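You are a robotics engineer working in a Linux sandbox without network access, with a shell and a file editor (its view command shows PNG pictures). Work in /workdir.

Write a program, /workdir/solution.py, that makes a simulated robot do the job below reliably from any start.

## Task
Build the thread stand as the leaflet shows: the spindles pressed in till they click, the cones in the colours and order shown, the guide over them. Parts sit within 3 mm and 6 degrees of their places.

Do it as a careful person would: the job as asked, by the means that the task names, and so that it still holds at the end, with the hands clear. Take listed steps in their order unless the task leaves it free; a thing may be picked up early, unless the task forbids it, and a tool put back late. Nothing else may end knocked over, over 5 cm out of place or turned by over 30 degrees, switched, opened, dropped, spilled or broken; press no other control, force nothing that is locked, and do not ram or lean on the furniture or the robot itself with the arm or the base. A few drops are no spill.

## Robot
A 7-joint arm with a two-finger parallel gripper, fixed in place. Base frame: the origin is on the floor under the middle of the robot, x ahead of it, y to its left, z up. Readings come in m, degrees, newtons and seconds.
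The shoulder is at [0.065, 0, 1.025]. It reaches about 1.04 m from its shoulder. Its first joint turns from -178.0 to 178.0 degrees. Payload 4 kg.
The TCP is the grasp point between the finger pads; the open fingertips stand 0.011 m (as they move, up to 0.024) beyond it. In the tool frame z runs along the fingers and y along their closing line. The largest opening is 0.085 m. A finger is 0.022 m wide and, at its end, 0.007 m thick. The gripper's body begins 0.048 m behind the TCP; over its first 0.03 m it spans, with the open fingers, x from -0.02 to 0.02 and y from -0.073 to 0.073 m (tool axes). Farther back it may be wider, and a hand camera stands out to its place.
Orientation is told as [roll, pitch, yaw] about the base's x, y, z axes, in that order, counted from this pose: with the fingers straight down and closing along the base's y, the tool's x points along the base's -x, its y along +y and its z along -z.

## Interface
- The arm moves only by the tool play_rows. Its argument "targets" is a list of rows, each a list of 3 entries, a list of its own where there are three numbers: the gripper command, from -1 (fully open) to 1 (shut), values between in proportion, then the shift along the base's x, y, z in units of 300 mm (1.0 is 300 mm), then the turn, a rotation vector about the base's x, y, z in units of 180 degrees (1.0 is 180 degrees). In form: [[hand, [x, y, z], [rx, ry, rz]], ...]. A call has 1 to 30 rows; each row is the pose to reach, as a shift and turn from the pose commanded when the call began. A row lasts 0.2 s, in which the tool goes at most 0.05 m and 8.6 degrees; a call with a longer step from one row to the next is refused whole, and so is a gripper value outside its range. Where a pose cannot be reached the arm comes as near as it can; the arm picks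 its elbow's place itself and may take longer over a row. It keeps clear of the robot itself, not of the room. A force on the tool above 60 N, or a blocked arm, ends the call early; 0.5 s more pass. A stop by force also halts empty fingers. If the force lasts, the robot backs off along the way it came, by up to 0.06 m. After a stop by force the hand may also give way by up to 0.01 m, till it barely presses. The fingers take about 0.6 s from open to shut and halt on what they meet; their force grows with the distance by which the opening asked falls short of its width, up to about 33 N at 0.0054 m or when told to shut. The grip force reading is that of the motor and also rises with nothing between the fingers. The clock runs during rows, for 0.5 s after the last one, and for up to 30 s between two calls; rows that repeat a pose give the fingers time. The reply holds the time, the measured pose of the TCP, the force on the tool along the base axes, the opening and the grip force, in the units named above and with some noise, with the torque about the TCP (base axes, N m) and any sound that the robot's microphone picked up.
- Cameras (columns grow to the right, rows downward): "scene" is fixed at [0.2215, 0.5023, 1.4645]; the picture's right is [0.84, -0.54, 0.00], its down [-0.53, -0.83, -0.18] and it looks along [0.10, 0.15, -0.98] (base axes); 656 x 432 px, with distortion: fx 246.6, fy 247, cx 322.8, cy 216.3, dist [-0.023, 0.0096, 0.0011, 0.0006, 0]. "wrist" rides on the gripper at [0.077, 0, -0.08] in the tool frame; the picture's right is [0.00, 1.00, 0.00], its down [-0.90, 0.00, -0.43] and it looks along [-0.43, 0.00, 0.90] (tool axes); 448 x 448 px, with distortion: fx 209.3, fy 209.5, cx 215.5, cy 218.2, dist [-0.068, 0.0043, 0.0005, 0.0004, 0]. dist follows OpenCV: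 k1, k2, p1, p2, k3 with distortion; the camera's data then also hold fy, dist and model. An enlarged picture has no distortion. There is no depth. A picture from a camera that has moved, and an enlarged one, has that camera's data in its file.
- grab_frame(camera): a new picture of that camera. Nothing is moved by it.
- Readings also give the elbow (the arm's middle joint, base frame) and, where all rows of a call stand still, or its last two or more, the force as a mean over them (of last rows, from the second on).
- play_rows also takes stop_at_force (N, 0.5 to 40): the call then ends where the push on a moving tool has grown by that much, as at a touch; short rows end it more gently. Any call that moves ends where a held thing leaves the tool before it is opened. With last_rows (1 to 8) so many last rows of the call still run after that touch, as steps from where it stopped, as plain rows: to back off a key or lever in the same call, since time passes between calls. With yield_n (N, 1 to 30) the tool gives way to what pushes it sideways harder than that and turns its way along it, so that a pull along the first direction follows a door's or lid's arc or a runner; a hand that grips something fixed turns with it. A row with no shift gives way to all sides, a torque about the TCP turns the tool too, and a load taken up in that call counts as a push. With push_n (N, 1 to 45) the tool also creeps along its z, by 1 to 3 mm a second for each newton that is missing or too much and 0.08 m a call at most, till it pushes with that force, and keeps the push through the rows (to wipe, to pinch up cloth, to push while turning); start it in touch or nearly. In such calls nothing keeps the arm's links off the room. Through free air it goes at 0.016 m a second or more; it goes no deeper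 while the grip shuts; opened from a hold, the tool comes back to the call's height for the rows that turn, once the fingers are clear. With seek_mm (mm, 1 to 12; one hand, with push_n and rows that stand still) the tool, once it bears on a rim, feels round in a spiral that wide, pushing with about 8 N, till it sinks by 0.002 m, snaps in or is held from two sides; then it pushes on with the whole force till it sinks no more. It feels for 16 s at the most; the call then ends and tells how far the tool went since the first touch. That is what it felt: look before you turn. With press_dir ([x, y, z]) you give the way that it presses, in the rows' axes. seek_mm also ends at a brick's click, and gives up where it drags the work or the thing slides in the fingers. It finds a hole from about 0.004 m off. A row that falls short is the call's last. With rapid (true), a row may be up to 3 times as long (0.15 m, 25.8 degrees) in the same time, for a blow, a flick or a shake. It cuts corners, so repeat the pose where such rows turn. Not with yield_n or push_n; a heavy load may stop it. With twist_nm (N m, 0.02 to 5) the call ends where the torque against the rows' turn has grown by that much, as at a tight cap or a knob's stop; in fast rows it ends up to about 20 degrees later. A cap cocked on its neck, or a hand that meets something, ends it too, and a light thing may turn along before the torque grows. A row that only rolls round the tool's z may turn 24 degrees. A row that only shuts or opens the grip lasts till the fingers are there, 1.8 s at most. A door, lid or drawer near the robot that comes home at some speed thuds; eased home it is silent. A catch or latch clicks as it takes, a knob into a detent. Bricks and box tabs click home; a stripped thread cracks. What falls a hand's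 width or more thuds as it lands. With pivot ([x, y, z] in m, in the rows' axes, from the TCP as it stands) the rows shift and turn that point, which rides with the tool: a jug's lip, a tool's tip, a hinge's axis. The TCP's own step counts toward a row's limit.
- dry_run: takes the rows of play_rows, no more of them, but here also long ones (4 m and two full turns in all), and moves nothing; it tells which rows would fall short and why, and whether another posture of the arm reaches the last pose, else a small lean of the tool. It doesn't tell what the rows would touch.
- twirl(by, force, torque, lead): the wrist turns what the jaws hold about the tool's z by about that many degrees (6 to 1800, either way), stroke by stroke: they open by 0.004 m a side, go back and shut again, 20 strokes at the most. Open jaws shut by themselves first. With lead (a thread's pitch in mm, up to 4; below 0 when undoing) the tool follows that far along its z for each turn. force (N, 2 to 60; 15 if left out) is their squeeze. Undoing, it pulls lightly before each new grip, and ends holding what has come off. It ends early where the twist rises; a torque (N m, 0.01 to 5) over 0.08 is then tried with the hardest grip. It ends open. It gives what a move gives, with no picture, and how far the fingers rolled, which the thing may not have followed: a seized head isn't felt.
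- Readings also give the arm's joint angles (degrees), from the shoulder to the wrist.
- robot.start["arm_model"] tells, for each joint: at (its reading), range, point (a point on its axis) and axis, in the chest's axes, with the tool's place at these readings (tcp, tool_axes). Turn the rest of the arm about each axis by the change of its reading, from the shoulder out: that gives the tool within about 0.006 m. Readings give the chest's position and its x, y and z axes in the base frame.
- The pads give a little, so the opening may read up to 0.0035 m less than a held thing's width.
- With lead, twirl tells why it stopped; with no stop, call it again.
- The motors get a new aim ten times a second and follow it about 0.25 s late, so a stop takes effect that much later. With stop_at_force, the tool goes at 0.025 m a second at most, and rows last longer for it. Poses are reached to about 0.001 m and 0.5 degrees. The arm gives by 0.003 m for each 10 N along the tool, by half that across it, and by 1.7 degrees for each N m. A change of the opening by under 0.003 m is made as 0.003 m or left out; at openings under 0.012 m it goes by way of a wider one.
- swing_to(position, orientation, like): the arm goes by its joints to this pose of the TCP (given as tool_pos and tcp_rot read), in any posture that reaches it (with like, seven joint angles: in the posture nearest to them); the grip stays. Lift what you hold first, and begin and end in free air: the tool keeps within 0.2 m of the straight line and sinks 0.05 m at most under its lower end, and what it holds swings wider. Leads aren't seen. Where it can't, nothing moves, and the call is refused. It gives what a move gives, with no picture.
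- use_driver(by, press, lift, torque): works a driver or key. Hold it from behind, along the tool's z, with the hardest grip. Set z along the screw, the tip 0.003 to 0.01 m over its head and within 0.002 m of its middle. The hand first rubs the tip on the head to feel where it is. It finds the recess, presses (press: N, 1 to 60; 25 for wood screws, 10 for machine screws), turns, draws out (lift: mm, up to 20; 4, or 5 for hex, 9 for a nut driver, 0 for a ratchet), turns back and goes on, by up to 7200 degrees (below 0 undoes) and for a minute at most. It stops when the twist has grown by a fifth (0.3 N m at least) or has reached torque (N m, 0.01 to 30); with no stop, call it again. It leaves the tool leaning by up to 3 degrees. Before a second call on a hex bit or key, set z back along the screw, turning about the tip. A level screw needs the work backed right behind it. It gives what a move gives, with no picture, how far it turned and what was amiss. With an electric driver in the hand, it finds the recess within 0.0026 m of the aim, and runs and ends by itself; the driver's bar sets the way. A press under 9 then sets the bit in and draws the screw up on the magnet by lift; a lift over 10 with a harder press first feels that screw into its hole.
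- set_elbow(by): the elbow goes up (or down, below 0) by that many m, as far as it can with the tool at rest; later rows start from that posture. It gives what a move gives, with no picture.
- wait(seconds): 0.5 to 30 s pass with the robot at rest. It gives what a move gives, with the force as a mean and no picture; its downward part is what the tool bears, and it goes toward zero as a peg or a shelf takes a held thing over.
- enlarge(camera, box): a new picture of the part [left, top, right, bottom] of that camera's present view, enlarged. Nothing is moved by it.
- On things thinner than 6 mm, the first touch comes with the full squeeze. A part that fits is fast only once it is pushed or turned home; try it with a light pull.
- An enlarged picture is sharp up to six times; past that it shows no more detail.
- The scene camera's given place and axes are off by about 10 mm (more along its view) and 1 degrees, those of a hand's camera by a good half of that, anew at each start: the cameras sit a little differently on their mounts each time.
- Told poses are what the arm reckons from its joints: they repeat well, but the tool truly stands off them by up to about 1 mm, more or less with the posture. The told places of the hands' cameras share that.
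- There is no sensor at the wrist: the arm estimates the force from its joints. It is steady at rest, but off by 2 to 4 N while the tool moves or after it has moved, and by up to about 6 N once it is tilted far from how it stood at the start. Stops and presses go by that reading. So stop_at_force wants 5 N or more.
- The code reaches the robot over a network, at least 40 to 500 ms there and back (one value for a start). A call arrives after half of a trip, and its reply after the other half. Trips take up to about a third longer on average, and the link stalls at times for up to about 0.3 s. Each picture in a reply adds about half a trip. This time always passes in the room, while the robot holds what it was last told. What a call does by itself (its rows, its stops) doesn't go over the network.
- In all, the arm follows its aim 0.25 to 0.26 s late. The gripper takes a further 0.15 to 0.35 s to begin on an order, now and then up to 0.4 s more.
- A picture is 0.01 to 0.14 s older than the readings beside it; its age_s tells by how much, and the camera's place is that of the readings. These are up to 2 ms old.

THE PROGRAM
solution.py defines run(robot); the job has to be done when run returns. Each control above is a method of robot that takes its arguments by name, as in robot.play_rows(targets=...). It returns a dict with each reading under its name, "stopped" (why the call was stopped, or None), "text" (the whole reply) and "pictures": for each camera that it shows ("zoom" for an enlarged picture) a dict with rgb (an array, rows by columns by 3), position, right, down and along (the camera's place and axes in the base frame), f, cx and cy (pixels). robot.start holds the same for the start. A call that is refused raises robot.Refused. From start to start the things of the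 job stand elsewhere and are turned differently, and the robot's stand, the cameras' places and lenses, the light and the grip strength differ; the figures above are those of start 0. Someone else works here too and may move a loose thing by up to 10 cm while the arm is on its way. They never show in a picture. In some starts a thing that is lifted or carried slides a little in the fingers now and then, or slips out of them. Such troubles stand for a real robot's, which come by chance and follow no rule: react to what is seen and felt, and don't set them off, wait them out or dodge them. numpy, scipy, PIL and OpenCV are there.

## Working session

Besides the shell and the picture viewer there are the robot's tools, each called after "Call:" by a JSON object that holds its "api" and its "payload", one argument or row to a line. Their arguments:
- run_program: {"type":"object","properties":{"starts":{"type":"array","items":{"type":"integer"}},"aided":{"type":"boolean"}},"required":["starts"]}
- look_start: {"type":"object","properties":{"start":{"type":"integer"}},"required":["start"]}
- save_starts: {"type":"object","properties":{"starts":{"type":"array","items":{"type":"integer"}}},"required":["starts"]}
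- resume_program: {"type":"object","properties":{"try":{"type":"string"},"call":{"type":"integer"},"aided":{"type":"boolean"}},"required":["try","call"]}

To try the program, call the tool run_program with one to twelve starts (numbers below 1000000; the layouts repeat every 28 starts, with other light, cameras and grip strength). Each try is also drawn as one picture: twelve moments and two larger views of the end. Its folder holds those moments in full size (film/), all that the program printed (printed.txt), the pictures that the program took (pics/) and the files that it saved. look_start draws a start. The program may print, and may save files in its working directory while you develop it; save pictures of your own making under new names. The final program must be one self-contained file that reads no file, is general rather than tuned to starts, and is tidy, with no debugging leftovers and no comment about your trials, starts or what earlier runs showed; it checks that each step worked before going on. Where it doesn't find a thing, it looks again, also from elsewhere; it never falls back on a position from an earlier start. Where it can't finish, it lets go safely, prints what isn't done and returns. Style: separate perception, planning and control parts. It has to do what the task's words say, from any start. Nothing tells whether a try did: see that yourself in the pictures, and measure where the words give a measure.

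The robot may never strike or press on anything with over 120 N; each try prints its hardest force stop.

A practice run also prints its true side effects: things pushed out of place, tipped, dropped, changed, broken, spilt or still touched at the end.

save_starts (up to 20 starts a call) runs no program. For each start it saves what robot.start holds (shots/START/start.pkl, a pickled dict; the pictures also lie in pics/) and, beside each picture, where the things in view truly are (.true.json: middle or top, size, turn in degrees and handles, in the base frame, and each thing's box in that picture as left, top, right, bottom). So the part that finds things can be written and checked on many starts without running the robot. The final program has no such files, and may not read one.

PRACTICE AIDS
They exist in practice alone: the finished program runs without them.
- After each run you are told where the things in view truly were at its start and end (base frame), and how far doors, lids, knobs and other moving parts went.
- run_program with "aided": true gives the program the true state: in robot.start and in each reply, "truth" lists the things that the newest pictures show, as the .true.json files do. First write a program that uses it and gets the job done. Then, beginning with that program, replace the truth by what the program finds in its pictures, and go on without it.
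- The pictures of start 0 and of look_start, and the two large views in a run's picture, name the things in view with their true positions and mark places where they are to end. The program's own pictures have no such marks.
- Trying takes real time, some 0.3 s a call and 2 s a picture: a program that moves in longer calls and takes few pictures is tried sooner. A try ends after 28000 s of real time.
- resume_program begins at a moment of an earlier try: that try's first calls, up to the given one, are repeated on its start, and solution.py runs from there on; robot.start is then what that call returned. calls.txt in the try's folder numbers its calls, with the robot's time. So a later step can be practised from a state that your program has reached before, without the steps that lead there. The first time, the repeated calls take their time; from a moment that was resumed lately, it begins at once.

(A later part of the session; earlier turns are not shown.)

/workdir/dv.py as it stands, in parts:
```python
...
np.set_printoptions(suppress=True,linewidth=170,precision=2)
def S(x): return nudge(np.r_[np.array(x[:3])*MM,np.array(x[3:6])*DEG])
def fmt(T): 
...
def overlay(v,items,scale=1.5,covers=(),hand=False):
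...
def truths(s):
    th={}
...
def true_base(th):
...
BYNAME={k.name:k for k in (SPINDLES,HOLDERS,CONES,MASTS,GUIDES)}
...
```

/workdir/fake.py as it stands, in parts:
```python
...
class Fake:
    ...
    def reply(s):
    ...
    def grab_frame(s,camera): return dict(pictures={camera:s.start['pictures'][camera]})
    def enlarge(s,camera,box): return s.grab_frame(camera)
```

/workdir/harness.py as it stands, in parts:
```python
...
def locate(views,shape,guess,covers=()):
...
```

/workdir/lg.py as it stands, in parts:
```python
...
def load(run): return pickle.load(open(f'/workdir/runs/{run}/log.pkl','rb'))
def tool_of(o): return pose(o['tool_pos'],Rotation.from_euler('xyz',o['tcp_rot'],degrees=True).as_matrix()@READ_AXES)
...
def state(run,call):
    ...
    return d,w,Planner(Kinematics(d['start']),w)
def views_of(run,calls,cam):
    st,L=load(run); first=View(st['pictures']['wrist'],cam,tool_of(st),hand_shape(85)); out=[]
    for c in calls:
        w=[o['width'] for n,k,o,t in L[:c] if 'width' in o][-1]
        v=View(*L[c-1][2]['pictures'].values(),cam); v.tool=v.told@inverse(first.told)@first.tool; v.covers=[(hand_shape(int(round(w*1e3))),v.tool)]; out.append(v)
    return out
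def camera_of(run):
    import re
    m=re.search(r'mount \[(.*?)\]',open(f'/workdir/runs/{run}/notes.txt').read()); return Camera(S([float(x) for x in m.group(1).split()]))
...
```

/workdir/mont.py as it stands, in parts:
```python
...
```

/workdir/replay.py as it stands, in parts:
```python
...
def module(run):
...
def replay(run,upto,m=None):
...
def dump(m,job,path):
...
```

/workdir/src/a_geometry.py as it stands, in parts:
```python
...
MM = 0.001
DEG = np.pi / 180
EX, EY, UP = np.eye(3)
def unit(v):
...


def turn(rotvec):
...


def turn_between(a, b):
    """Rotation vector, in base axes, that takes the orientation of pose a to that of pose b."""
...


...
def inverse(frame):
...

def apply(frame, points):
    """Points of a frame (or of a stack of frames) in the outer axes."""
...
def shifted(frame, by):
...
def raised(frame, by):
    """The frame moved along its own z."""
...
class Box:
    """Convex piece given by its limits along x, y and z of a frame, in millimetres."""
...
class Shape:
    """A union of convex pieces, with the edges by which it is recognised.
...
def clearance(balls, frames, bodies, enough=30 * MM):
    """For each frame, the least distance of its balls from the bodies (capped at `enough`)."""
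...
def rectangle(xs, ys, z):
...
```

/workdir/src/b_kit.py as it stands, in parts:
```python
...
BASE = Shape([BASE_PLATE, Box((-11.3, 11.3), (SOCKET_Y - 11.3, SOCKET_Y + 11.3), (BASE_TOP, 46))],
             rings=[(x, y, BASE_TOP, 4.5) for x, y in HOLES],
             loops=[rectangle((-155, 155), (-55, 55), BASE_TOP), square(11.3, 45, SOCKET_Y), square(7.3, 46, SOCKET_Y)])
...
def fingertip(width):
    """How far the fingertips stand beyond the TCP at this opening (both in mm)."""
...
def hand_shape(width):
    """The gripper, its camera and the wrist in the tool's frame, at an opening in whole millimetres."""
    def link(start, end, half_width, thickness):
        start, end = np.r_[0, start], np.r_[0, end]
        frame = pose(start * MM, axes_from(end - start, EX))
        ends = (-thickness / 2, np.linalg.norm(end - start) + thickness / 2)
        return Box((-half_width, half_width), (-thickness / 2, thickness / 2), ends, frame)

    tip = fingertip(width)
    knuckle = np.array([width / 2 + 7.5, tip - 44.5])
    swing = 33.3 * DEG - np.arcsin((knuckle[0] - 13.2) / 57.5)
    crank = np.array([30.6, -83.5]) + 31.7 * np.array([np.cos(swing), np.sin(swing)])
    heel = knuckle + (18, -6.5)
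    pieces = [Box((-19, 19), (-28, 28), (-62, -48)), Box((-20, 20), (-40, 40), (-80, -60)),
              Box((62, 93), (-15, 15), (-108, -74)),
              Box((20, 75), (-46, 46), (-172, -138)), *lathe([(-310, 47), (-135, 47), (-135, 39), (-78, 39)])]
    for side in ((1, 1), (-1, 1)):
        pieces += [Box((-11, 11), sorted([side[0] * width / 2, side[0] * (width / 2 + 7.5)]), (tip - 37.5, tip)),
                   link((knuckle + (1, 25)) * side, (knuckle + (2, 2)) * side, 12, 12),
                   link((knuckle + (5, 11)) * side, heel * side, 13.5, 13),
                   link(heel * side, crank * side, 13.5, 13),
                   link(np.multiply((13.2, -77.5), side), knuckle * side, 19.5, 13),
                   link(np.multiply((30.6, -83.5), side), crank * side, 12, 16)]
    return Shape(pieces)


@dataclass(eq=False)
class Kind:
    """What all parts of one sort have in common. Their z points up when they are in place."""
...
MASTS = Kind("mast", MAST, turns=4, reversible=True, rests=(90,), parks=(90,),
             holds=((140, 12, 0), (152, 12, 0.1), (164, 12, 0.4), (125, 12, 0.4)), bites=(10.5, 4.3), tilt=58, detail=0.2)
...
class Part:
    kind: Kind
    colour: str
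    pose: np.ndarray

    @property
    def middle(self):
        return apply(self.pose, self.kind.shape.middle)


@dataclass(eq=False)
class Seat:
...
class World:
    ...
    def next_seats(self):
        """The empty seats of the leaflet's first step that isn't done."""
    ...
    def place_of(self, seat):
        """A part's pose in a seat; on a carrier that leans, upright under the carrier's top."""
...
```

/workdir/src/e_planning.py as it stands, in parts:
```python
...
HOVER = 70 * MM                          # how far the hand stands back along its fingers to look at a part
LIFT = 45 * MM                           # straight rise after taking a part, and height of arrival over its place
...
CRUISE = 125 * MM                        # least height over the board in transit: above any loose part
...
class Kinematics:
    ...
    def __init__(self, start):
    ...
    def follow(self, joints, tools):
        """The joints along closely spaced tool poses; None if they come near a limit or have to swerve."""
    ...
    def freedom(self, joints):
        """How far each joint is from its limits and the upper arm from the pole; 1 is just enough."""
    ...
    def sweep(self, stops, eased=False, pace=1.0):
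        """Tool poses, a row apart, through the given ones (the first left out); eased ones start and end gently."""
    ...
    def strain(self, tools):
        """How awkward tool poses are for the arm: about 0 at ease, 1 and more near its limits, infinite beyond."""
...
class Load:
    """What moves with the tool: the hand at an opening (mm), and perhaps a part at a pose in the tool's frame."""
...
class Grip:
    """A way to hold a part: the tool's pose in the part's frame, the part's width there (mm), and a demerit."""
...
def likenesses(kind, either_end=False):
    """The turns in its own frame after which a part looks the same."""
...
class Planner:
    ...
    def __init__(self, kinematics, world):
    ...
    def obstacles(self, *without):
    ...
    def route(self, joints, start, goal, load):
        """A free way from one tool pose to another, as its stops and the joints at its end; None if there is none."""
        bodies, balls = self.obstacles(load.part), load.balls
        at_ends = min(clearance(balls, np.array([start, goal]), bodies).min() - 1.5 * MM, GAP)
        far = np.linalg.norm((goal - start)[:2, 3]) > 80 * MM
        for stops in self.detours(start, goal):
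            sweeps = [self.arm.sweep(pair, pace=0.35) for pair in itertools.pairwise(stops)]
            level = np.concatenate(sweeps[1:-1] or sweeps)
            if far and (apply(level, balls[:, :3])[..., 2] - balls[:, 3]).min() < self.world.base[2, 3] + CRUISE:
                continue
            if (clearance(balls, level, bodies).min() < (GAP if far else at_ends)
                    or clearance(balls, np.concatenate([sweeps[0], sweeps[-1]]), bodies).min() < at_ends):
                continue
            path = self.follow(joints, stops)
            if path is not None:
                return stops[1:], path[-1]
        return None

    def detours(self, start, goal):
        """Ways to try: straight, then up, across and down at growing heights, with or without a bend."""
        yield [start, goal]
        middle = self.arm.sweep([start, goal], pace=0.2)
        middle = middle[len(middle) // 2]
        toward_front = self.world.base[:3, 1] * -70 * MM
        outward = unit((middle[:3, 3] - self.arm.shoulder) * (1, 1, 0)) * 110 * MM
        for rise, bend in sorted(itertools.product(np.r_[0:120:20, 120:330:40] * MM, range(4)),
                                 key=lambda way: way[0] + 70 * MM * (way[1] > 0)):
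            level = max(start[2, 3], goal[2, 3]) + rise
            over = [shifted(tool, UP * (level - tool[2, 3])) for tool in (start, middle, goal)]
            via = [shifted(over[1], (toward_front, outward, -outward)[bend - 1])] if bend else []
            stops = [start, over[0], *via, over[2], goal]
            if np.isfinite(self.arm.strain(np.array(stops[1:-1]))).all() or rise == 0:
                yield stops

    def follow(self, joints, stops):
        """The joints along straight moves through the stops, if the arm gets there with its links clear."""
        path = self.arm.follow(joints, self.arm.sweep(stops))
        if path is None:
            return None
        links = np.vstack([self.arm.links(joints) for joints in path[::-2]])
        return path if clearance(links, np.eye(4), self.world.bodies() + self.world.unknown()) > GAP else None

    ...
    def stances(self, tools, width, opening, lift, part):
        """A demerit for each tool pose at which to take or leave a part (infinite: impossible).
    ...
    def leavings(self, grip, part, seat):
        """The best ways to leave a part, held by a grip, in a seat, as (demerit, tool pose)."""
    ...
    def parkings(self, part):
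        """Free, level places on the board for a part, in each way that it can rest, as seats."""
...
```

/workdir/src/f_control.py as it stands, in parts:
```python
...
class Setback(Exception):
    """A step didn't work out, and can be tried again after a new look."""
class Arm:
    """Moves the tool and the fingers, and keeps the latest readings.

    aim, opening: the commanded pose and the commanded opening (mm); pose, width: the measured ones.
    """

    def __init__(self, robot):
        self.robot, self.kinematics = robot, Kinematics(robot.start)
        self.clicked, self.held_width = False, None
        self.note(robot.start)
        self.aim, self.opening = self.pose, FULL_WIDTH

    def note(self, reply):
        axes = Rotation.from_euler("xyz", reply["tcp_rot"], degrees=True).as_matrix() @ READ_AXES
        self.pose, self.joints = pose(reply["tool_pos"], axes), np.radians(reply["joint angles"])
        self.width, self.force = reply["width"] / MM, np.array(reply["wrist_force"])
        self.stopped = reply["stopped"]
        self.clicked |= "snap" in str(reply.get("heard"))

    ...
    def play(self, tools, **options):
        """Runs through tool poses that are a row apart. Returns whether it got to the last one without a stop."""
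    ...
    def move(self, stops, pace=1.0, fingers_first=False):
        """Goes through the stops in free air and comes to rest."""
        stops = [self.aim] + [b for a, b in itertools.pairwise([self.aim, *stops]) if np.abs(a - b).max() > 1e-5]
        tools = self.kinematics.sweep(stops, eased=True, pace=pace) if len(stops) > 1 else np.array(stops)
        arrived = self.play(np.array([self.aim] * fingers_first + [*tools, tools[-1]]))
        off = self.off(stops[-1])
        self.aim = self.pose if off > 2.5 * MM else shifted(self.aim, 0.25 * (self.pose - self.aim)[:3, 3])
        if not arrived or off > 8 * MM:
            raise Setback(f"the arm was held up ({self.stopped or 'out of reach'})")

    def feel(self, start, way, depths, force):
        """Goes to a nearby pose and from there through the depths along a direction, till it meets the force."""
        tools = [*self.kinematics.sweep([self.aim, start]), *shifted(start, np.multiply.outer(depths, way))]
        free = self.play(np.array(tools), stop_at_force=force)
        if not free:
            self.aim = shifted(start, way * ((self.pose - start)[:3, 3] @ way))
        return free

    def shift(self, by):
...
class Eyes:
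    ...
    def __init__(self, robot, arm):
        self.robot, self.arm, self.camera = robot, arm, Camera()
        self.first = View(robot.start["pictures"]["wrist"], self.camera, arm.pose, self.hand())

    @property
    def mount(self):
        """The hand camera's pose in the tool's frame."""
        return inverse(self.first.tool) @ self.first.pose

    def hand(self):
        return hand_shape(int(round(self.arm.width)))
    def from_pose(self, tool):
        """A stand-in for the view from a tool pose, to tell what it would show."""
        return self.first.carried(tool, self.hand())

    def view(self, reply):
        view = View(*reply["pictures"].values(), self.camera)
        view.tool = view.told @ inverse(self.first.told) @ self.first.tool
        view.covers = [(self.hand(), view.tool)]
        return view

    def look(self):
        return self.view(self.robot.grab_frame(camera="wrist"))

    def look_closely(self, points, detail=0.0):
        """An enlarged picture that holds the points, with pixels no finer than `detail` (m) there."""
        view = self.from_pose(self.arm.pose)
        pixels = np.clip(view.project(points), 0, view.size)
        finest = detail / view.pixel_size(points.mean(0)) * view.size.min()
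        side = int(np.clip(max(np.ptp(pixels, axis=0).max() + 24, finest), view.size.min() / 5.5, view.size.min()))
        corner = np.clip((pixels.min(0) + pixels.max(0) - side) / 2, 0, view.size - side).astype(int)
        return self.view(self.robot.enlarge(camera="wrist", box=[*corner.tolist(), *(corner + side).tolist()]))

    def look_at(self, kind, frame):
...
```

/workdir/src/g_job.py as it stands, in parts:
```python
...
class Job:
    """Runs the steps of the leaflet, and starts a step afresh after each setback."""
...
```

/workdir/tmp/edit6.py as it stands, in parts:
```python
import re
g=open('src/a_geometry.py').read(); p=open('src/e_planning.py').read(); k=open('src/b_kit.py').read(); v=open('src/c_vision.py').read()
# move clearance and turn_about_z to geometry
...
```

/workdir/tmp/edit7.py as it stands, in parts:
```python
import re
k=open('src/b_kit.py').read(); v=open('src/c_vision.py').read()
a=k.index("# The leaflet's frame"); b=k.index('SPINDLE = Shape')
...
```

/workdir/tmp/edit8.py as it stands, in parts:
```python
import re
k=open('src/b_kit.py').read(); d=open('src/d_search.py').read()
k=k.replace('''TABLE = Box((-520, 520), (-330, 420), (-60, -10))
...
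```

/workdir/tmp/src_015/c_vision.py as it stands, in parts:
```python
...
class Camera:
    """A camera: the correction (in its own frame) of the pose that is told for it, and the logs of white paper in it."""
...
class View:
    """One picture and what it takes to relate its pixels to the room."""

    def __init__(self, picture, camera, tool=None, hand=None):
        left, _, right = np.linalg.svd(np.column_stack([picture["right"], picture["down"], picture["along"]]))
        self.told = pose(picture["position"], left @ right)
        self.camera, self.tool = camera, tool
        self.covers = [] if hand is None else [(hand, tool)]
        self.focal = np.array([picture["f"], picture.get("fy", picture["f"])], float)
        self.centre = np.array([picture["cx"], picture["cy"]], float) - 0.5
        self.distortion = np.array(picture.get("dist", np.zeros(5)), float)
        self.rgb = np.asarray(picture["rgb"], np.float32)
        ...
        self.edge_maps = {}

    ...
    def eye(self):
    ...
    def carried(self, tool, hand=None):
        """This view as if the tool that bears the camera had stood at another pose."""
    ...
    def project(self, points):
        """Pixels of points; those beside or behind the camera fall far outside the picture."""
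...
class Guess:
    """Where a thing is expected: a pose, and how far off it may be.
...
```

```bash
cd /workdir && cat > tmp/v5.py <<'E'
from lg import *
st,L=load('017_start3'); ims=[]
extra=[Box(*eval(a)) for a in sys.argv[1:]]
for n,k,o,t in L:
    if 'tool_pos' in o: T=tool_of(o)
    if n=='enlarge':
        v=View(*o['pictures'].values(),Camera(S([0,0,0,0,0,0])))
        # shift so that the fingers agree
        v.covers=[(Shape([p for p in hand_shape(85).pieces if isinstance(p,Box)]+extra),T)]
        sc=800/v.size[0]
        im=overlay(v,[],scale=sc,hand=True)
        for z in range(-180,21,20):
            for x in range(-80,101,20):
                u=(v.project(apply(T,np.array([x,0,z])*MM))+.5)*sc; cv2.circle(im,(int(u[0]),int(u[1])),2,(0,0,255) if x and z else (0,255,255),-1)
        ims.append(im)
cv2.imwrite('tmp/h.png',np.hstack(ims))
E
./py tmp/v5.py
```

```text
(no output)
```

View /workdir/tmp/h.png

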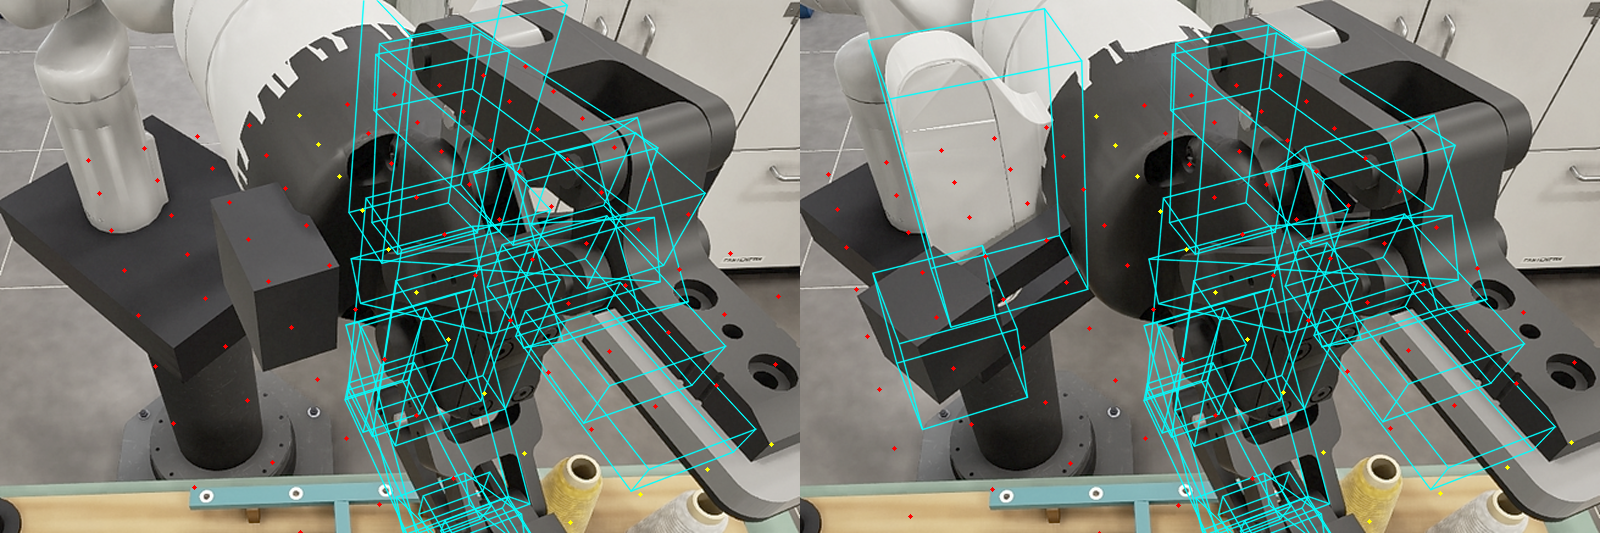

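```bash
cd /workdir && cat > tmp/v6.py <<'E'
from lg import *
from scipy.optimize import least_squares
st,L=load('017_start3'); V=[];W=[]
cam=Camera()
for n,k,o,t in L:
    if 'tool_pos' in o: T=tool_of(o)
    if n=='enlarge': V.append((View(*o['pictures'].values(),cam),T))
    if n=='grab_frame': W.append((View(*o['pictures'].values(),cam),T))
v0=View(st['pictures']['scene'],cam); b=true_base(truths(3))
f,borne=locate([v0],BASE,Guess(b,(15,15,15,1.5,1.5,2),b)); print(borne,fmt(inverse(b)@f))
far=np.array(rectangle((-155,155),(-55,55),18))*MM; farpx=v0.project(apply(f,far))
v,T=V[0]; sc=800/v.size[0]; px=lambda p:np.array(p,float)/sc-.5
print(T[:3,:3].round(2), v.eye)
tip=fingertip(85); up=np.sign(T[2,1])
def res(x):
    cam.mount=S(x[:6]); x0,x1,h,z0,z1=x[6:]
    P=np.array([[-11,42.5*up,tip],[-11,42.5*up,tip-37.5],[x0,h*up,z0],[x0,h*up,z1],[x0,-h*up,z1],[x1,h*up,z1],[x1,-h*up,z1]])*MM
    q=px([(723,487),(588,318),(211,199),(254,291),(264,371),(337,264),(337,349)])
    return np.r_[(v.project(apply(T,P))-q).ravel()/2,(v0.project(apply(b,far))-farpx).ravel()/.5,x[:3]/10,x[3:6]/1]
r=least_squares(res,np.r_[np.zeros(6),-60,-38,12,-110,-80]); print(r.x,r.fun[:14]); res(r.x)
ims=[]; x0,x1,h,z0,z1=r.x[6:]
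for v,T in V:
    v.covers=[(Shape(hand_shape(85).pieces[2:4]+[p for p in hand_shape(85).pieces[7:] if isinstance(p,Box)][::6]+[Box((x0,x1),(-h,h),(z0,z1))]),T)]; ims.append(overlay(v,[],scale=sc,hand=True))
cv2.imwrite('tmp/h.png',np.hstack(ims))
E
./py tmp/v6.py
```

```text
0.879724043079654 [-15.2    6.81  13.51  -0.68   1.25   0.2 ]
[[-0.9  -0.    0.43]
 [ 0.43  0.    0.9 ]
 [-0.    1.   -0.  ]] [0.39 0.64 1.31]
[  -7.19    2.12   12.16    0.11   -0.62    0.68  -58.26  -35.86   16.35 -118.63  -81.07] [ 1.7  -0.13 -2.11 -0.03  0.08 -0.04  0.23 -0.67 -0.54  0.11  0.7   0.69 -0.6  -0.07]
```

View /workdir/tmp/h.png

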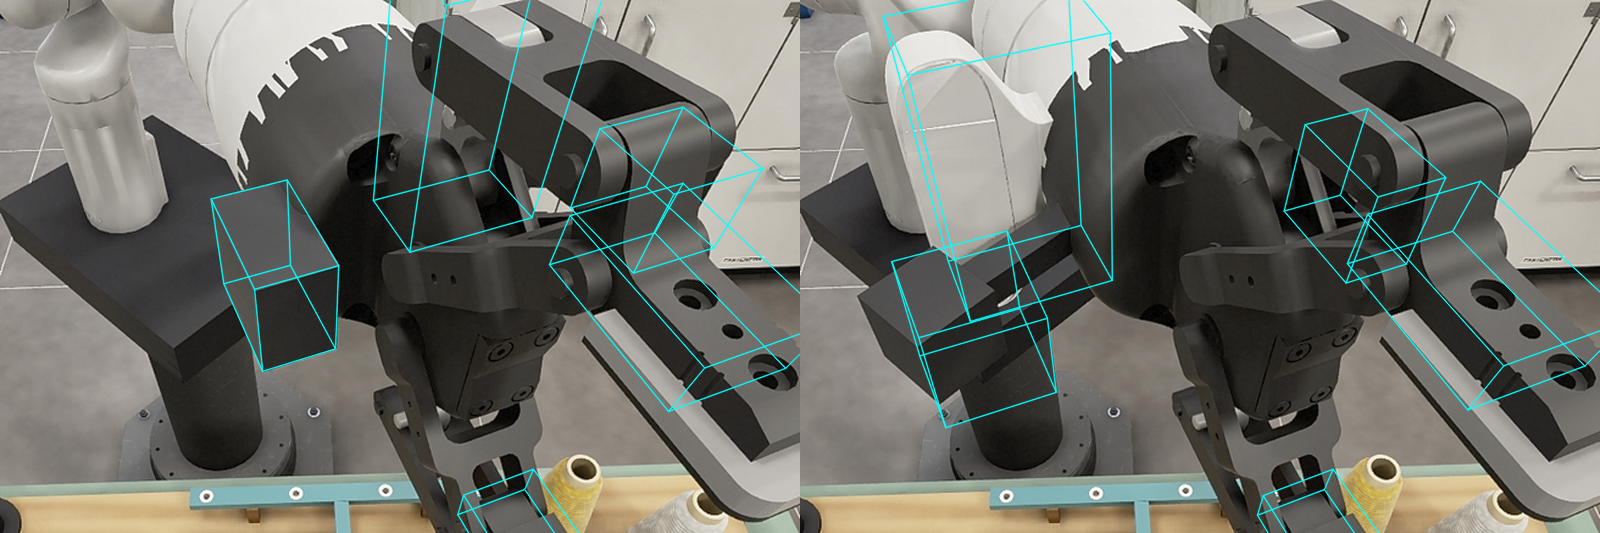

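```bash
cd /workdir && ./py - <<'E'
from lg import *
d,w,pl=state('016_start14',227)
i,width,held=d['held']; load=Load(width,w.parts[i],held); seat=w.next_seats()[0]
grip=Grip(inverse(held),width)
tools=w.place_of(seat)@likenesses(MASTS)@grip.tool
print('strain',pl.arm.strain(tools), pl.stances(tools,width,13,seat.entry+LIFT,load.part))
for c,leave in pl.leavings(grip,load.part,seat):
    above=shifted(leave,UP*(seat.entry+LIFT)); r=pl.route(d['joints'],d['aim'],above,load); print(c,fmt(inverse(w.base)@leave),r is not None, r and np.degrees(r[1]))
    if r: print(pl.follow(r[1],[above,leave,raised(leave,-HOVER)]) is not None, pl.arm.follow(r[1],pl.arm.sweep([above,leave,raised(leave,-HOVER)])) is not None)
    else:
        bodies,balls=pl.obstacles(load.part),load.balls
        print('ends',clearance(balls,np.array([d['aim'],above]),bodies))
        for stops in pl.detours(d['aim'],above):
            sweeps=[pl.arm.sweep(pair,pace=.35) for pair in itertools.pairwise(stops)]; level=np.concatenate(sweeps[1:-1] or sweeps)
            print(len(stops),'%.0f'%(stops[1][2,3]/MM),'low %.0f'%(((apply(level,balls[:,:3])[...,2]-balls[:,3]).min()-.75)/MM),'lev %.1f'%(clearance(balls,level,bodies).min()/MM),'ends %.1f'%(clearance(balls,np.concatenate([sweeps[0],sweeps[-1]]),bodies).min()/MM),pl.arm.follow(d['joints'],pl.arm.sweep(stops)) is not None,pl.follow(d['joints'],stops) is not None)
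print(np.degrees(d['joints']),pl.arm.freedom(d['joints']), len(pl.parkings(load.part)))
E
```

```text
strain [0.25 0.12  inf  inf] [0.72 0.15  inf  inf]
0.15100712134857924 [  16.34   38.4   177.97   -0.   -116.     -0.  ] False None
ends [0.01 0.03]
2 1002 low 35 lev -23.4 ends -23.4 True True
4 1002 low 90 lev -6.5 ends 19.3 True True
4 1022 low 110 lev -4.1 ends 18.9 True True
4 1042 low 130 lev 3.7 ends 19.1 False False
4 1062 low 150 lev 22.7 ends 19.2 False False
5 1002 low 91 lev -19.2 ends 19.3 True True
5 1002 low 90 lev 26.4 ends 19.3 True True
5 1002 low 90 lev -16.7 ends 19.3 True True
5 1022 low 111 lev -9.0 ends 18.9 True True
5 1022 low 110 lev 29.9 ends 18.9 True True
5 1022 low 110 lev -10.7 ends 18.9 True True
5 1042 low 131 lev -1.0 ends 19.1 False False
5 1042 low 130 lev 30.0 ends 19.1 False False
5 1042 low 130 lev -2.7 ends 19.1 False False
5 1062 low 151 lev 17.9 ends 19.2 False False
5 1062 low 150 lev 30.0 ends 19.2 False False
5 1062 low 150 lev 17.3 ends 19.2 False False
0.722810636955829 [ -0.    22.06 177.97 -87.95 -87.95 -54.96] False None
ends [0.01 0.03]
2 1002 low 56 lev -25.7 ends -25.7 True True
4 1002 low 91 lev -17.7 ends 19.3 True True
4 1022 low 111 lev -8.2 ends 18.9 True True
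4 1042 low 131 lev 2.4 ends 19.1 False False
4 1062 low 151 lev 21.6 ends 19.2 False False
5 1002 low 91 lev -14.5 ends 19.3 True True
5 1002 low 91 lev 7.4 ends 19.3 True True
5 1002 low 91 lev -18.6 ends 19.3 True True
5 1022 low 111 lev -7.5 ends 18.9 True True
5 1022 low 111 lev 13.3 ends 18.9 True True
5 1022 low 111 lev -8.7 ends 18.9 True True
5 1042 low 131 lev 0.5 ends 19.1 False False
5 1042 low 131 lev 22.9 ends 19.1 False False
5 1042 low 131 lev -0.7 ends 19.1 False False
5 1062 low 151 lev 19.7 ends 19.2 False False
5 1062 low 151 lev 30.0 ends 19.2 False False
5 1062 low 151 lev 18.5 ends 19.2 False False
[ 74.   57.3 -34.5  72.   43.2  85.1  20. ] [16.83 11.45 23.42 10.   21.97  5.32 25.83  2.82] 10
```

```bash
cd /workdir && ./py - <<'E'
import pickle,glob,re,collections
seen=collections.Counter(); ex={}
std={'stopped','time_s','tool_pos','tcp_rot','wrist_force','wrist_torque','width','grip_force','joint angles','elbow','chest position','chest axes','text','pictures','truth'}
for f in sorted(glob.glob('runs/*/log.pkl')):
    try: st,L=pickle.load(open(f,'rb'))
    except Exception: continue
    for i,e in enumerate(L):
        if not isinstance(e,tuple) or not isinstance(e[2],dict): continue
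        for line in e[2].get('text','').split('\n'):
            key=re.sub(r'[-\d.]+','#',line)[:90]
            if key.split(':')[0] in std: continue
            seen[key]+=1; ex.setdefault(key,(f,i+1,line[:260]))
for k,c in seen.items(): print(c,ex[k])
E
```

```text
1357 ('runs/012_start0/log.pkl', 1, "joints allow a turn about the tool's z of: [120.0, -190.0]")
359 ('runs/012_start0/log.pkl', 2, 'taken')
288 ('runs/012_start0/log.pkl', 5, '1.44 times; it has an f, cx and cy of its own')
135 ('runs/012_start18/log.pkl', 10, 'mean force: [0.23, -1.51, 1.57]')
3 ('runs/013_start5/log.pkl', 1, 'out of reach, approached as far as the arm can: row 22 (row 22: joint 1 at its end (1 is at the shoulder); short by 0.009 m and 2.0 degrees)')
155 ('runs/013_start7/log.pkl', 1, 'stops so far: 1')
8 ('runs/013_start7/log.pkl', 1, "stopped in row 3: the arm was blocked (arm near the robot's body); the commanded pose is now the measured one")
3 ('runs/014_start5/log.pkl', 1, 'every row is in reach')
2 ('runs/014_start5/log.pkl', 4, 'out of reach, approached as far as the arm can: row 1')
1 ('runs/014_start7/log.pkl', 2, 'would fall short: row 2, 3 (row 2: joint 6 at its end (1 is at the shoulder); short by 0.054 m and 20.0 degrees; another posture of the arm reaches the last pose)')
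154 ('runs/015_start1/log.pkl', 52, "stopped in row 17: the force on the tool changed by as much as was asked; the commanded pose now lies on the row's line, as far along as the tool got")
24 ('runs/015_start1/log.pkl', 54, 'heard: snap')
3 ('runs/015_start1/log.pkl', 136, 'the tool went since the first touch: [0.0046, 0.0026, -0.0018]')
1 ('runs/015_start3/log.pkl', 78, 'stopped in row 5: it sank and bears again, or is held from two sides; the commanded pose is now the measured one')
1 ('runs/016_start6/log.pkl', 280, 'stopped in row 2: the arm was blocked (hand on something outside); the commanded pose is now the measured one')
```

```bash
cd /workdir && ./py lg.py 013_start5 1 4 | cut -c1-220;  ./py lg.py 014_start5 1 8 | cut -c1-220; ./py - <<'E'
from lg import *
st,L=load('013_start5'); print({k:v for k,v in L[0][2].items() if k not in('text','pictures','truth')})
E
```

```text
1 play_ t6.8 r17 25 [-196.7  387.8   -3. ]  p [ 306.7  390.7 1076.3] e [  3.6 -13.8   3.4] [-0.5 -0.5  2.9] F [ 1. -2. -2.] w85.3  
1 dry_run r0
2 dry_run r1
3 play_ t2.8 r8 10 [  0.   0. 100.]  p [ 500.    16.7 1176. ] e [0.2 0.  0.1] [ 0.  -0.1  0. ] F [-1. -1. -4.] w85.3  
4 set_e t5.8 r15 0  {'by': 0.2} p [ 500.1   16.7 1175.8] e [ 0.3  0.  -0.1] [0. 0. 0.] F [ 1. -1. -2.] w85.3  
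5 swing t15.8 r39 0   p [ 300.1  400.3 1119.8] e [-199.7  383.6  -56.1] [  -0.1    0.1 -130. ] F [-0. -1. -0.] w85.3  
6 play_ t19.6 r50 18 [-380.1  289.7 -119.8]  p [ -49.1  665.3 1009.2] e [ 30.9 -24.7   9.2] [ 0.1 -0.  -3.3] F [ 1. -2. -1.] w85.3  
{'stopped': None, 'time_s': 6.8, 'tool_pos': [0.3067, 0.3907, 1.0763], 'tcp_rot': [3.0, 16.9, -106.3], 'wrist_force': [1.3, -1.5, -1.5], 'wrist_torque': [0.19, 0.28, 0.07], 'width': 0.0853, 'grip_force': 0.0, 'joint angles': [175.3, -29.6, 89.7, 95.4, 37.2, 70.0, -16.6], 'elbow': [0.2619, -0.005, 1.3939], 'out of reach, approached as far as the arm can': 'row 22 (row 22: joint 1 at its end (1 is at the shoulder); short by 0.009 m and 2.0 degrees)', "joints allow a turn about the tool's z of": [160.0, -190.0], 'chest position': [-0.0001, 0.0001, 1.0249], 'chest axes': [[1.0, 0.0, 0.0], [0.0, 1.0, 0.0], [0.0, 0.0, 1.0]]}
```

```bash
cd /workdir && ./py lg.py 013_start7 1 4 60| cut -c1-220;  ./py lg.py 014_start7 1 8 60| cut -c1-220; ./py lg.py 016_start0 1 4 60| cut -c1-220; ./py - <<'E'
from lg import *
for r in ('013_start7','014_start7','016_start0','016_start14'):
    st,L=load(r); print(r,st['joint angles'],st['elbow'])
    for n,k,o,t in L[:6]:
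        if 'joint angles' in o: print('  ',n,k.get('like',''),(np.array(k['targets'][min(2,len(k['targets'])-1)][1])*300).round() if 'targets' in k else '',o['joint angles'],o['elbow'],o['stopped'] and 'STOP')
E
```

```text
1 play_ t1.9 r5 27 [312.7  -3.9  91.7]  p [ -49.3  457.2 1025.9] e [-313.3    4.2  -74.9] [-17.8  -9.6 108.9] F [-0.  1.  0.] w85.0  stopped in row 3: the arm was blocked (arm near the robot's 
1 dry_run r0
2 dry_run r1
3 play_ t1.7 r5 10 [  0.   0. 100.]  p [ -49.1  456.9 1044.8] e [ -0.4   0.  -64.3] [0.1 0.  0. ] F [-1. -1. -0.] w85.0  stopped in row 5: the arm was blocked (arm near the robot's 
4 set_e t2.6 r7 0  {'by': 0.2} p [ -49.   456.8 1044.3] e [ 0.1 -0.1 -0.5] [-0.1  0.   0. ] F [-1. -1. -0.] w85.0  
5 swing t7.4 r17 0   p [ 300.2  399.7 1120. ] e [349.3 -57.2  75.2] [  -0.2    0.2 -129.7] F [-2. -1.  0.] w85.0  
6 play_ t11.4 r28 18 [-380.2  290.3 -120. ]  p [ -49.   665.6 1009.1] e [ 31.  -24.4   9.1] [ 0.2 -0.3 -3.5] F [-1. -1. -1.] w85.0  
1 grab_frame r3
2 play_ t2.6 r11 4 [ 0.   0.  58.8]  p [ -39.9  458.  1084.5] e [ 0.3 -0.5  0.5] [-0. -0.  0.] F [ 0. -1.  0.] w85.2  
3 swing t8.0 r24 0   p [ 211.   458.3 1123.5] e [251.2  -0.2  39.5] [  -0.     0.  -107.6] F [-1. -0. -1.] w85.2  
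4 play_ t9.7 r30 5 [  6.9   6.2 -19.1]  p [ 217.4  463.8 1104.2] e [-0.5 -0.7 -0.2] [0.  0.3 0. ] F [ 0. -2.  2.] w85.2  
013_start7 [94.5, 24.5, -13.2, 82.8, 5.7, 73.4, 71.8] [0.0519, 0.1729, 1.4081]
   play_rows  [ 0.  0. 77.] [94.2, 23.9, -13.9, 80.7, 5.8, 76.0, 71.7] [0.0531, 0.1688, 1.4101] STOP
014_start7 [94.5, 24.5, -13.2, 82.8, 5.7, 73.4, 71.8] [0.0519, 0.1729, 1.4081]
   play_rows  [ 0.  0. 30.] [94.2, 23.3, -13.9, 78.0, 5.6, 79.4, 71.9] [0.0528, 0.165, 1.4122] STOP
   set_elbow   [94.2, 23.4, -13.9, 78.0, 5.6, 79.3, 71.9] [0.0528, 0.165, 1.4122] None
   swing_to [60.39636965140933, 21.178062246743462, 2.4875791393558058, 66.57774115385213, -0.8988227387983743, 92.26427984748894, -8.110610933740046]  [60.7, 21.2, 3.2, 66.5, -1.3, 92.4, -7.5] [0.1389, 0.1299, 1.4169] None
   play_rows  [-31.  24. -10.] [99.3, 65.8, -6.2, 1.8, 6.5, 112.3, -12.8] [0.0038, 0.3789, 1.1981] None
016_start0 [94.0, 23.7, -12.4, 81.0, 5.1, 75.8, 73.4] [0.0539, 0.168, 1.411]
   play_rows  [ 0.  0. 59.] [93.8, 22.3, -13.2, 72.2, 5.0, 86.0, 73.7] [0.055, 0.1579, 1.4149] None
   swing_to [48.18206167526572, 29.3672958945001, -45.12965131492083, 61.183453429503174, 20.488512992308564, 96.71818554445868, -14.538679454201787]  [48.2, 29.5, -45.5, 61.0, 20.8, 96.9, -14.7] [0.2012, 0.1471, 1.3931] None
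   play_rows  [  6.   5. -16.] [38.6, 17.3, -47.1, 83.6, 19.5, 68.8, -17.1] [0.159, 0.0692, 1.428] None
   play_rows  [-1.  5.  0.] [49.2, 7.8, -43.7, 104.9, 49.2, 47.6, -36.8] [0.1001, 0.0351, 1.4421] None
016_start14 [93.9, 25.8, -19.6, 82.4, 8.8, 73.2, 65.7] [0.0531, 0.1811, 1.4039]
   play_rows  [ 0.  0. 65.] [93.7, 25.3, -20.1, 80.8, 8.8, 75.2, 65.8] [0.0541, 0.1779, 1.4059] STOP
   play_rows  [ 0.  0. 57.] [93.4, 25.1, -20.5, 80.0, 8.8, 76.3, 65.8] [0.0551, 0.1759, 1.4072] STOP
   play_rows  [ 0.  0. 54.] [93.2, 24.6, -21.0, 77.9, 8.8, 78.8, 65.9] [0.0561, 0.1732, 1.4079] STOP
```

```bash
cd /workdir && cp -r src tmp/src_016 && python3 - <<'E'
import re
def sub(path,old,new,count=1):
    s=open(path).read(); assert s.count(old)>=1,(path,old); open(path,'w').write(s.replace(old,new,count))
# hand model
sub('src/b_kit.py','''              Box((62, 93), (-15, 15), (-108, -74)),
''','''              Box((64, 102), (-15, 15), (-110, -74)), Box((-59, 80), (-16, 16), (-121, -90)),
              Box((-59, -30), (-16, 16), (-108, -78)),
''')
# readings
sub('src/f_control.py','''    aim, opening: the commanded pose and the commanded opening (mm); pose, width: the measured ones.
    """
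''','''    aim, opening: the commanded pose and the commanded opening (mm); pose, width: the measured ones.
    offset: the steady shift and turn, in base axes, from the pose that is read to the one that the camera tells.
    """
''')
sub('src/f_control.py','''        self.clicked, self.held_width = False, None
''','''        self.clicked, self.held_width, self.offset = False, None, np.zeros((2, 3))
''')
sub('src/f_control.py','''        self.pose, self.joints = pose(reply["tool_pos"], axes), np.radians(reply["joint angles"])
''','''        self.reading, self.joints = pose(reply["tool_pos"], axes), np.radians(reply["joint angles"])
''')
sub('src/f_control.py','''        self.stopped = reply["stopped"]
''','''        self.stopped = reply["stopped"] or ("out of reach" if "out of reach" in reply.get("text", "") else None)
''')
sub('src/f_control.py','''    @property
    def holds(self):''','''    @property
    def pose(self):
        return pose(self.reading[:3, 3] + self.offset[0], turn(self.offset[1]) @ self.reading[:3, :3])

    @property
    def holds(self):''')
sub('src/f_control.py','''        stops = [self.aim] + [b for a, b in itertools.pairwise([self.aim, *stops]) if np.abs(a - b).max() > 1e-5]
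        tools = self.kinematics.sweep(stops, eased=True, pace=pace) if len(stops) > 1 else np.array(stops)
        arrived = self.play(np.array([self.aim] * fingers_first + [*tools, tools[-1]]))
        off = self.off(stops[-1])
        self.aim = self.pose if off > 2.5 * MM else shifted(self.aim, 0.25 * (self.pose - self.aim)[:3, 3])
        if not arrived or off > 8 * MM:
            raise Setback(f"the arm was held up ({self.stopped or 'out of reach'})")
''','''        stops = [self.aim] + [b for a, b in itertools.pairwise([self.aim, *stops]) if np.abs(a - b).max() > 1e-5]
        tools = self.kinematics.sweep(stops, eased=True, pace=pace) if len(stops) > 1 else np.array(stops)
        if not self.play(np.array([self.aim] * fingers_first + [*tools, tools[-1]])) or self.off(tools[-1]) > 7 * MM:
            reason = self.stopped or "it touched something"
            self.back_off([stops[0], *tools])
            raise Setback(f"the arm was held up ({reason})")
        gap = (self.pose - self.aim)[:3, 3]
        self.aim = shifted(self.aim, gap if np.linalg.norm(gap) > 2.5 * MM else 0.25 * gap)

    def back_off(self, tools):
        """Goes back a little along the tool poses that it has just failed to run through."""
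        gaps = np.array([self.off(tool) for tool in tools])
        passed = [tool for tool, gap in zip(tools[:gaps.argmin()], gaps) if gap > 20 * MM]
        if self.play(self.kinematics.sweep([self.aim, passed[-1] if passed else tools[0]], eased=True, pace=0.5)):
            self.aim = self.pose
''')
sub('src/f_control.py','''        self.robot, self.arm, self.camera = robot, arm, Camera()
        self.first = View(robot.start["pictures"]["wrist"], self.camera, arm.pose, self.hand())

    @property
    def mount(self):
        """The hand camera's pose in the tool's frame."""
        return inverse(self.first.tool) @ self.first.pose
''','''        self.robot, self.arm, self.camera = robot, arm, Camera()
        self.pairs = []     # for each picture so far, the tool's pose as read and the camera's as told
        self.latest = self.view(robot.start["pictures"]["wrist"])

    @property
    def mount(self):
        """The hand camera's pose in the tool's frame."""
        return inverse(self.latest.tool) @ self.latest.pose
''')
sub('src/f_control.py','''        return self.first.carried(tool, self.hand())

    def view(self, reply):
        view = View(*reply["pictures"].values(), self.camera)
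        view.tool = view.told @ inverse(self.first.told) @ self.first.tool
        view.covers = [(self.hand(), view.tool)]
        return view

    def look(self):
        return self.view(self.robot.grab_frame(camera="wrist"))
''','''        return self.latest.carried(tool, self.hand())

    def view(self, picture):
        view = View(picture, self.camera)
        self.pairs.append((self.arm.reading, view.told))
        told_mount, self.arm.offset = reconcile(*np.swapaxes(self.pairs, 0, 1))
        view.tool = view.told @ inverse(told_mount)
        view.covers = [(self.hand(), view.tool)]
        return view

    def look(self):
        self.latest = self.view(self.robot.grab_frame(camera="wrist")["pictures"]["wrist"])
        return self.latest
''')
sub('src/f_control.py','''        return self.view(self.robot.enlarge(camera="wrist", box=[*corner.tolist(), *(corner + side).tolist()]))
''','''        reply = self.robot.enlarge(camera="wrist", box=[*corner.tolist(), *(corner + side).tolist()])
        return self.view(reply["pictures"]["zoom"])
''')
sub('src/c_vision.py','''    def __init__(self, picture, camera, tool=None, hand=None):''','''    def __init__(self, picture, camera):''')
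sub('src/c_vision.py','''        self.camera, self.tool = camera, tool
        self.covers = [] if hand is None else [(hand, tool)]
''','''        self.camera = camera
        self.tool, self.covers = None, []    # for the hand's camera: the tool's pose, and what moves with it
''')
open('src/c_vision.py','a').write('''

def reconcile(tools, cameras):
    """From tool poses as read and camera poses as told with them: the camera's pose in the tool's frame, and the
    steady shift and turn (base axes) that the readings lack."""
    mount = inverse(tools[0]) @ cameras[0]
    expected = tools @ mount
    gaps = np.stack([(cameras - expected)[:, :3, 3], turn_between(expected, cameras)], axis=-1).reshape(-1, 2)
    rows = np.concatenate([tools[:, :3, :3], np.broadcast_to(np.eye(3), tools[:, :3, :3].shape)], axis=2).reshape(-1, 6)
    own, offset = np.linalg.solve(rows.T @ rows + 0.02 * np.eye(6), rows.T @ gaps).reshape(2, 3, 2).swapaxes(1, 2)
    return pose(mount[:3, 3] + own[0], turn(own[1]) @ mount[:3, :3]), offset
''')
# detours
sub('src/e_planning.py','''        for stops in self.detours(start, goal):''','''        for stops in self.detours(start, goal, balls):''')
sub('src/e_planning.py','''            if far and (apply(level, balls[:, :3])[..., 2] - balls[:, 3]).min() < self.world.base[2, 3] + CRUISE:''',
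'''            if far and lowest(balls, level).min() < self.world.base[2, 3] + CRUISE:''')
s=open('src/e_planning.py').read()
a=s.index('    def detours(self'); b=s.index('    def follow(self, joints, stops)')
s=s[:a]+'''    def detours(self, start, goal, balls):
        """Ways to try: straight, then up, across and down with the balls ever higher, with or without a bend."""
        yield [start, goal]
        middle = self.arm.sweep([start, goal], pace=0.2)
        tools = np.array([start, middle[len(middle) // 2], goal])
        bottoms = lowest(balls, tools)
        outward = unit((tools[1, :3, 3] - self.arm.shoulder) * (1, 1, 0)) * 110 * MM
        bends = (None, np.zeros(3), self.world.base[:3, 1] * -70 * MM, outward, -outward)
        for rise, k in sorted(itertools.product(np.r_[0:120:20, 120:330:40] * MM, range(len(bends))),
                              key=lambda way: way[0] + min(way[1], 2) * 35 * MM):
            over = shifted(tools, np.outer(bottoms[::2].max() + rise - bottoms, UP))
            stops = [start, over[0], *([shifted(over[1], bends[k])] if k else []), over[2], goal]
            if np.isfinite(self.arm.strain(np.array(stops[1:-1]))).all() or rise == 0:
                yield stops

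'''+s[b:]
s=s.replace('''@dataclass
class Load:''','''def lowest(balls, frames):
    """For each frame, the height of the lowest point of its balls."""
    return (apply(frames, balls[:, :3])[..., 2] - balls[:, 3]).min(-1)


@dataclass
class Load:''')
open('src/e_planning.py','w').write(s)
E
grep -n "View(" *.py tmp/*.py | grep -v "^solution" | grep "hand_shape" | cut -c1-80 | head -20
```

```text
dv.py:25:    return [View(L[i]['pic'],cam,pose(L[i]['p'],L[i]['R']),hand_shape(r
dv.py:53:    first=View(st['pictures']['wrist'],cam,tool,hand_shape(85)); raws=[
dv.py:58:            v=View(*o['pictures'].values(),cam); v.tool=v.told@inverse(
lg.py:22:    st,L=load(run); first=View(st['pictures']['wrist'],cam,tool_of(st),
lg.py:25:        v=View(*L[c-1][2]['pictures'].values(),cam); v.tool=v.told@inve
tmp/v2.py:3:    st,L=load(run); cam=Camera(); first=View(st['pictures']['wrist']
tmp/v3.py:3:    st,L=load(run); cam=Camera(); first=View(st['pictures']['wrist']
```

```bash
cd /workdir && python3 - <<'E'
import re
s=open('dv.py').read()
s=s.replace("def S(x):","def mkview(p,cam,tool,hand):\n    v=View(p,cam); v.tool=tool; v.covers=[(hand,tool)]; return v\ndef S(x):",1)
s=s.replace("[View(L[i]['pic']","[mkview(L[i]['pic']").replace("first=View(st","first=mkview(st")
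open('dv.py','w').write(s)
s=open('lg.py').read()
a=s.index('def views_of'); b=s.index('def camera_of')
s=s[:a]+'''_T={}
def told_mount(run,L):
    if run not in _T:
        P=[]
        for n,k,o,t in L:
            if 'tool_pos' in o: last=tool_of(o)
            if n in('grab_frame','enlarge') and k['camera']=='wrist' and P is not None and 'last' in dir():
                p=list(o['pictures'].values())[0]; u,_,v=np.linalg.svd(np.column_stack([p['right'],p['down'],p['along']])); P.append((last,pose(p['position'],u@v)))
        _T[run]=reconcile(*np.swapaxes(P,0,1))
    return _T[run]
_L={}
def views_of(run,calls,cam):
    if run not in _L: _L.clear(); _L[run]=load(run)
    st,L=_L[run]; M=told_mount(run,L)[0]; out=[]
    for c in calls:
        w=[o['width'] for n,k,o,t in L[:c] if 'width' in o][-1]
        v=View(*L[c-1][2]['pictures'].values(),cam); v.tool=v.told@inverse(M); v.covers=[(hand_shape(int(round(w*1e3))),v.tool)]; out.append(v)
    return out
'''+s[b:]
open('lg.py','w').write(s)
E
cat > tmp/v7.py <<'E'
"""dump all in-hand measurements of a run"""
import sys,pickle,numpy as np
from replay import *
run=sys.argv[1]; m=module(run); out=[]
old=m.Job.measure_load
def ml(s,views):
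    r=m._R[0]; l=s.held; prior=l.held.copy()
    calls=[i+1 for i,e in enumerate(r.log) if e[0] in('grab_frame','enlarge')][-len(views):]
    mid=m.apply(views[-1].tool@prior,l.part.kind.shape.middle)
    T=[t for t in r.log[-1][2].get('truth',[]) if l.part.kind.name in t['name']]
    t=min(T,key=lambda t:np.linalg.norm(t['centre']-mid)) if T else None
    try: return old(s,views)
    finally: out.append(dict(run=run,calls=calls,kind=l.part.kind.name,prior=prior,got=l.held.copy(),truth=t,first=s.misses==0))
m.Job.measure_load=ml
try: replay(run,int(sys.argv[2]),m)
finally: pickle.dump(out,open(f'tmp/inhand_{run}.pkl','wb')); print(run,len(out))
E
(./py tmp/v7.py 016_start0 999 | tail -1; ./py tmp/v7.py 016_start14 226 | tail -1 ) & (./py tmp/v7.py 016_start1 999 | tail -1; ./py tmp/v7.py 016_start6 275 | tail -1); wait
./py - <<'E'
from lg import *
for r in ('016_start0','016_start1','016_start6','016_start14'):
    M,o=told_mount(r,load(r)[1]); print(fmt(M),o[0]/MM,o[1]/DEG)
E
```

```text
016_start0 35
016_start1 26
016_start14 22
016_start6 29
[ 76.89   0.06 -79.76 -20.01 -19.99  88.39] [0.33 0.58 0.59] [0.04 0.02 0.02]
[ 76.97  -0.03 -79.87 -19.98 -19.98  88.39] [-0.59 -0.34  0.51] [ 0.   -0.08 -0.  ]
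[ 76.93  -0.02 -79.7  -20.   -19.99  88.42] [ 0.69 -0.18  0.68] [0.02 0.01 0.01]
[ 77.    -0.06 -79.82 -20.01 -20.    88.41] [-0.67  0.04  0.46] [-0.05 -0.06  0.15]
```

```bash
cd /workdir && cat > tmp/v8.py <<'E'
from lg import *
import d_search
R=[x for r in ('0','1','6','14') for x in pickle.load(open(f'tmp/inhand_016_start{r}.pkl','rb'))]
def err(x,v,H): return (apply(v[-1].tool@H,BYNAME[x['kind']].shape.middle)-x['truth']['centre'])/MM
if __name__=='__main__':
  for i,x in enumerate(R):
    if x['truth'] is None: continue
    v=views_of(x['run'],x['calls'],camera_of(x['run']))
    p,g=err(x,v,x['prior']),err(x,v,x['got'])
    if max(abs(p[2]),abs(g[2]))>1.9: print(i,x['run'],x['calls'],x['kind'],'prior',p.round(1),'got',g.round(1),'tilt',x['truth']['tilt'])
E
grep -n "BYNAME" *.py | head -3; ./py tmp/v8.py
```

```text
dv.py:83:BYNAME={k.name:k for k in (SPINDLES,HOLDERS,CONES,MASTS,GUIDES)}
dv.py:86:    P=[Part(BYNAME[k],c or dict(KIT)[BYNAME[k]],settled(BYNAME[k],T)) for k,T,c,_ in pickle.load(open('/workdir/tmp/parts.pkl','rb'))[f]]
lg.py:18:    w=World(d['board'],d['base'],d['leaflet'],[Part(BYNAME[k],c,T) for k,c,T in d['parts']]); w.seats=stand_seats(d['order'])
6 016_start0 [82, 83] spindle prior [0.4 3.1 0.9] got [1.  1.5 4.6] tilt 0
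7 016_start0 [85, 87] spindle prior [1.  1.4 5.4] got [0.9 1.4 5.4] tilt 0
8 016_start0 [93, 94] spindle prior [1.1 1.4 4.4] got [1.1 1.3 4.3] tilt 0
9 016_start0 [96, 98] spindle prior [1.3 1.1 4.4] got [1.3 1.1 4.4] tilt 0
10 016_start0 [111, 112] spindle prior [ 0.8  2.5 12.3] got [ 1.9  2.2 12.2] tilt 0
11 016_start0 [114, 116] spindle prior [ 1.4  3.  12. ] got [ 1.3  3.  12. ] tilt 1
12 016_start0 [122, 123] spindle prior [ 2.2  3.8 12.3] got [ 1.3  2.6 12.1] tilt 1
13 016_start0 [125, 127] spindle prior [ 0.4  2.5 11.9] got [ 0.6  1.  11.9] tilt 2
14 016_start0 [145, 146] spindle prior [ 0.6  7.4 10.7] got [ 0.9 -0.4  2. ] tilt 7
15 016_start0 [148, 149] spindle prior [ 1.5 -0.6  2.5] got [ 1.6 -0.4  2.5] tilt 1
16 016_start0 [151, 153] spindle prior [1.3 0.4 2.2] got [1.2 0.3 2.1] tilt 0
39 016_start1 [57, 58] spindle prior [-0.5  0.3  2.1] got [-0.5 -0.3  2.1] tilt 0
40 016_start1 [60, 62] spindle prior [-0.3 -0.4  2. ] got [-0.3 -0.3  1.9] tilt 0
88 016_start6 [261] cone prior [0.9 0.6 4.8] got [0.4 0.5 0.4] tilt 0
90 016_start14 [34, 35] spindle prior [0.5 1.7 2.2] got [0.3 1.1 2.2] tilt 0
91 016_start14 [37, 39] spindle prior [0.5 0.6 2.2] got [0.5 0.7 2.1] tilt 0
92 016_start14 [52, 53] spindle prior [0.5 0.1 2.8] got [0.3 0.1 2.7] tilt 0
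93 016_start14 [55, 57] spindle prior [-0.   0.5  2.4] got [-0.1  0.6  2.3] tilt 0
94 016_start14 [63, 64] spindle prior [0.5 1.1 2.1] got [0.4 0.5 2. ] tilt 0
95 016_start14 [66, 68] spindle prior [-0.   0.5  2.6] got [0.  0.5 2.5] tilt 0
96 016_start14 [81, 82] spindle prior [0.1 0.1 2.2] got [-0.1 -0.   2.1] tilt 0
97 016_start14 [84, 86] spindle prior [0.4 0.2 2.4] got [0.4 0.2 2.4] tilt 0
98 016_start14 [98, 99] spindle prior [-0.4 -0.8  2. ] got [0.2 0.  2. ] tilt 0
99 016_start14 [101, 103] spindle prior [-0.1  0.   2.8] got [-0.2  0.1  2.7] tilt 0
107 016_start14 [171, 173] cone holder prior [-0.4  0.4  2. ] got [-0.4  0.4  2.1] tilt 0
```

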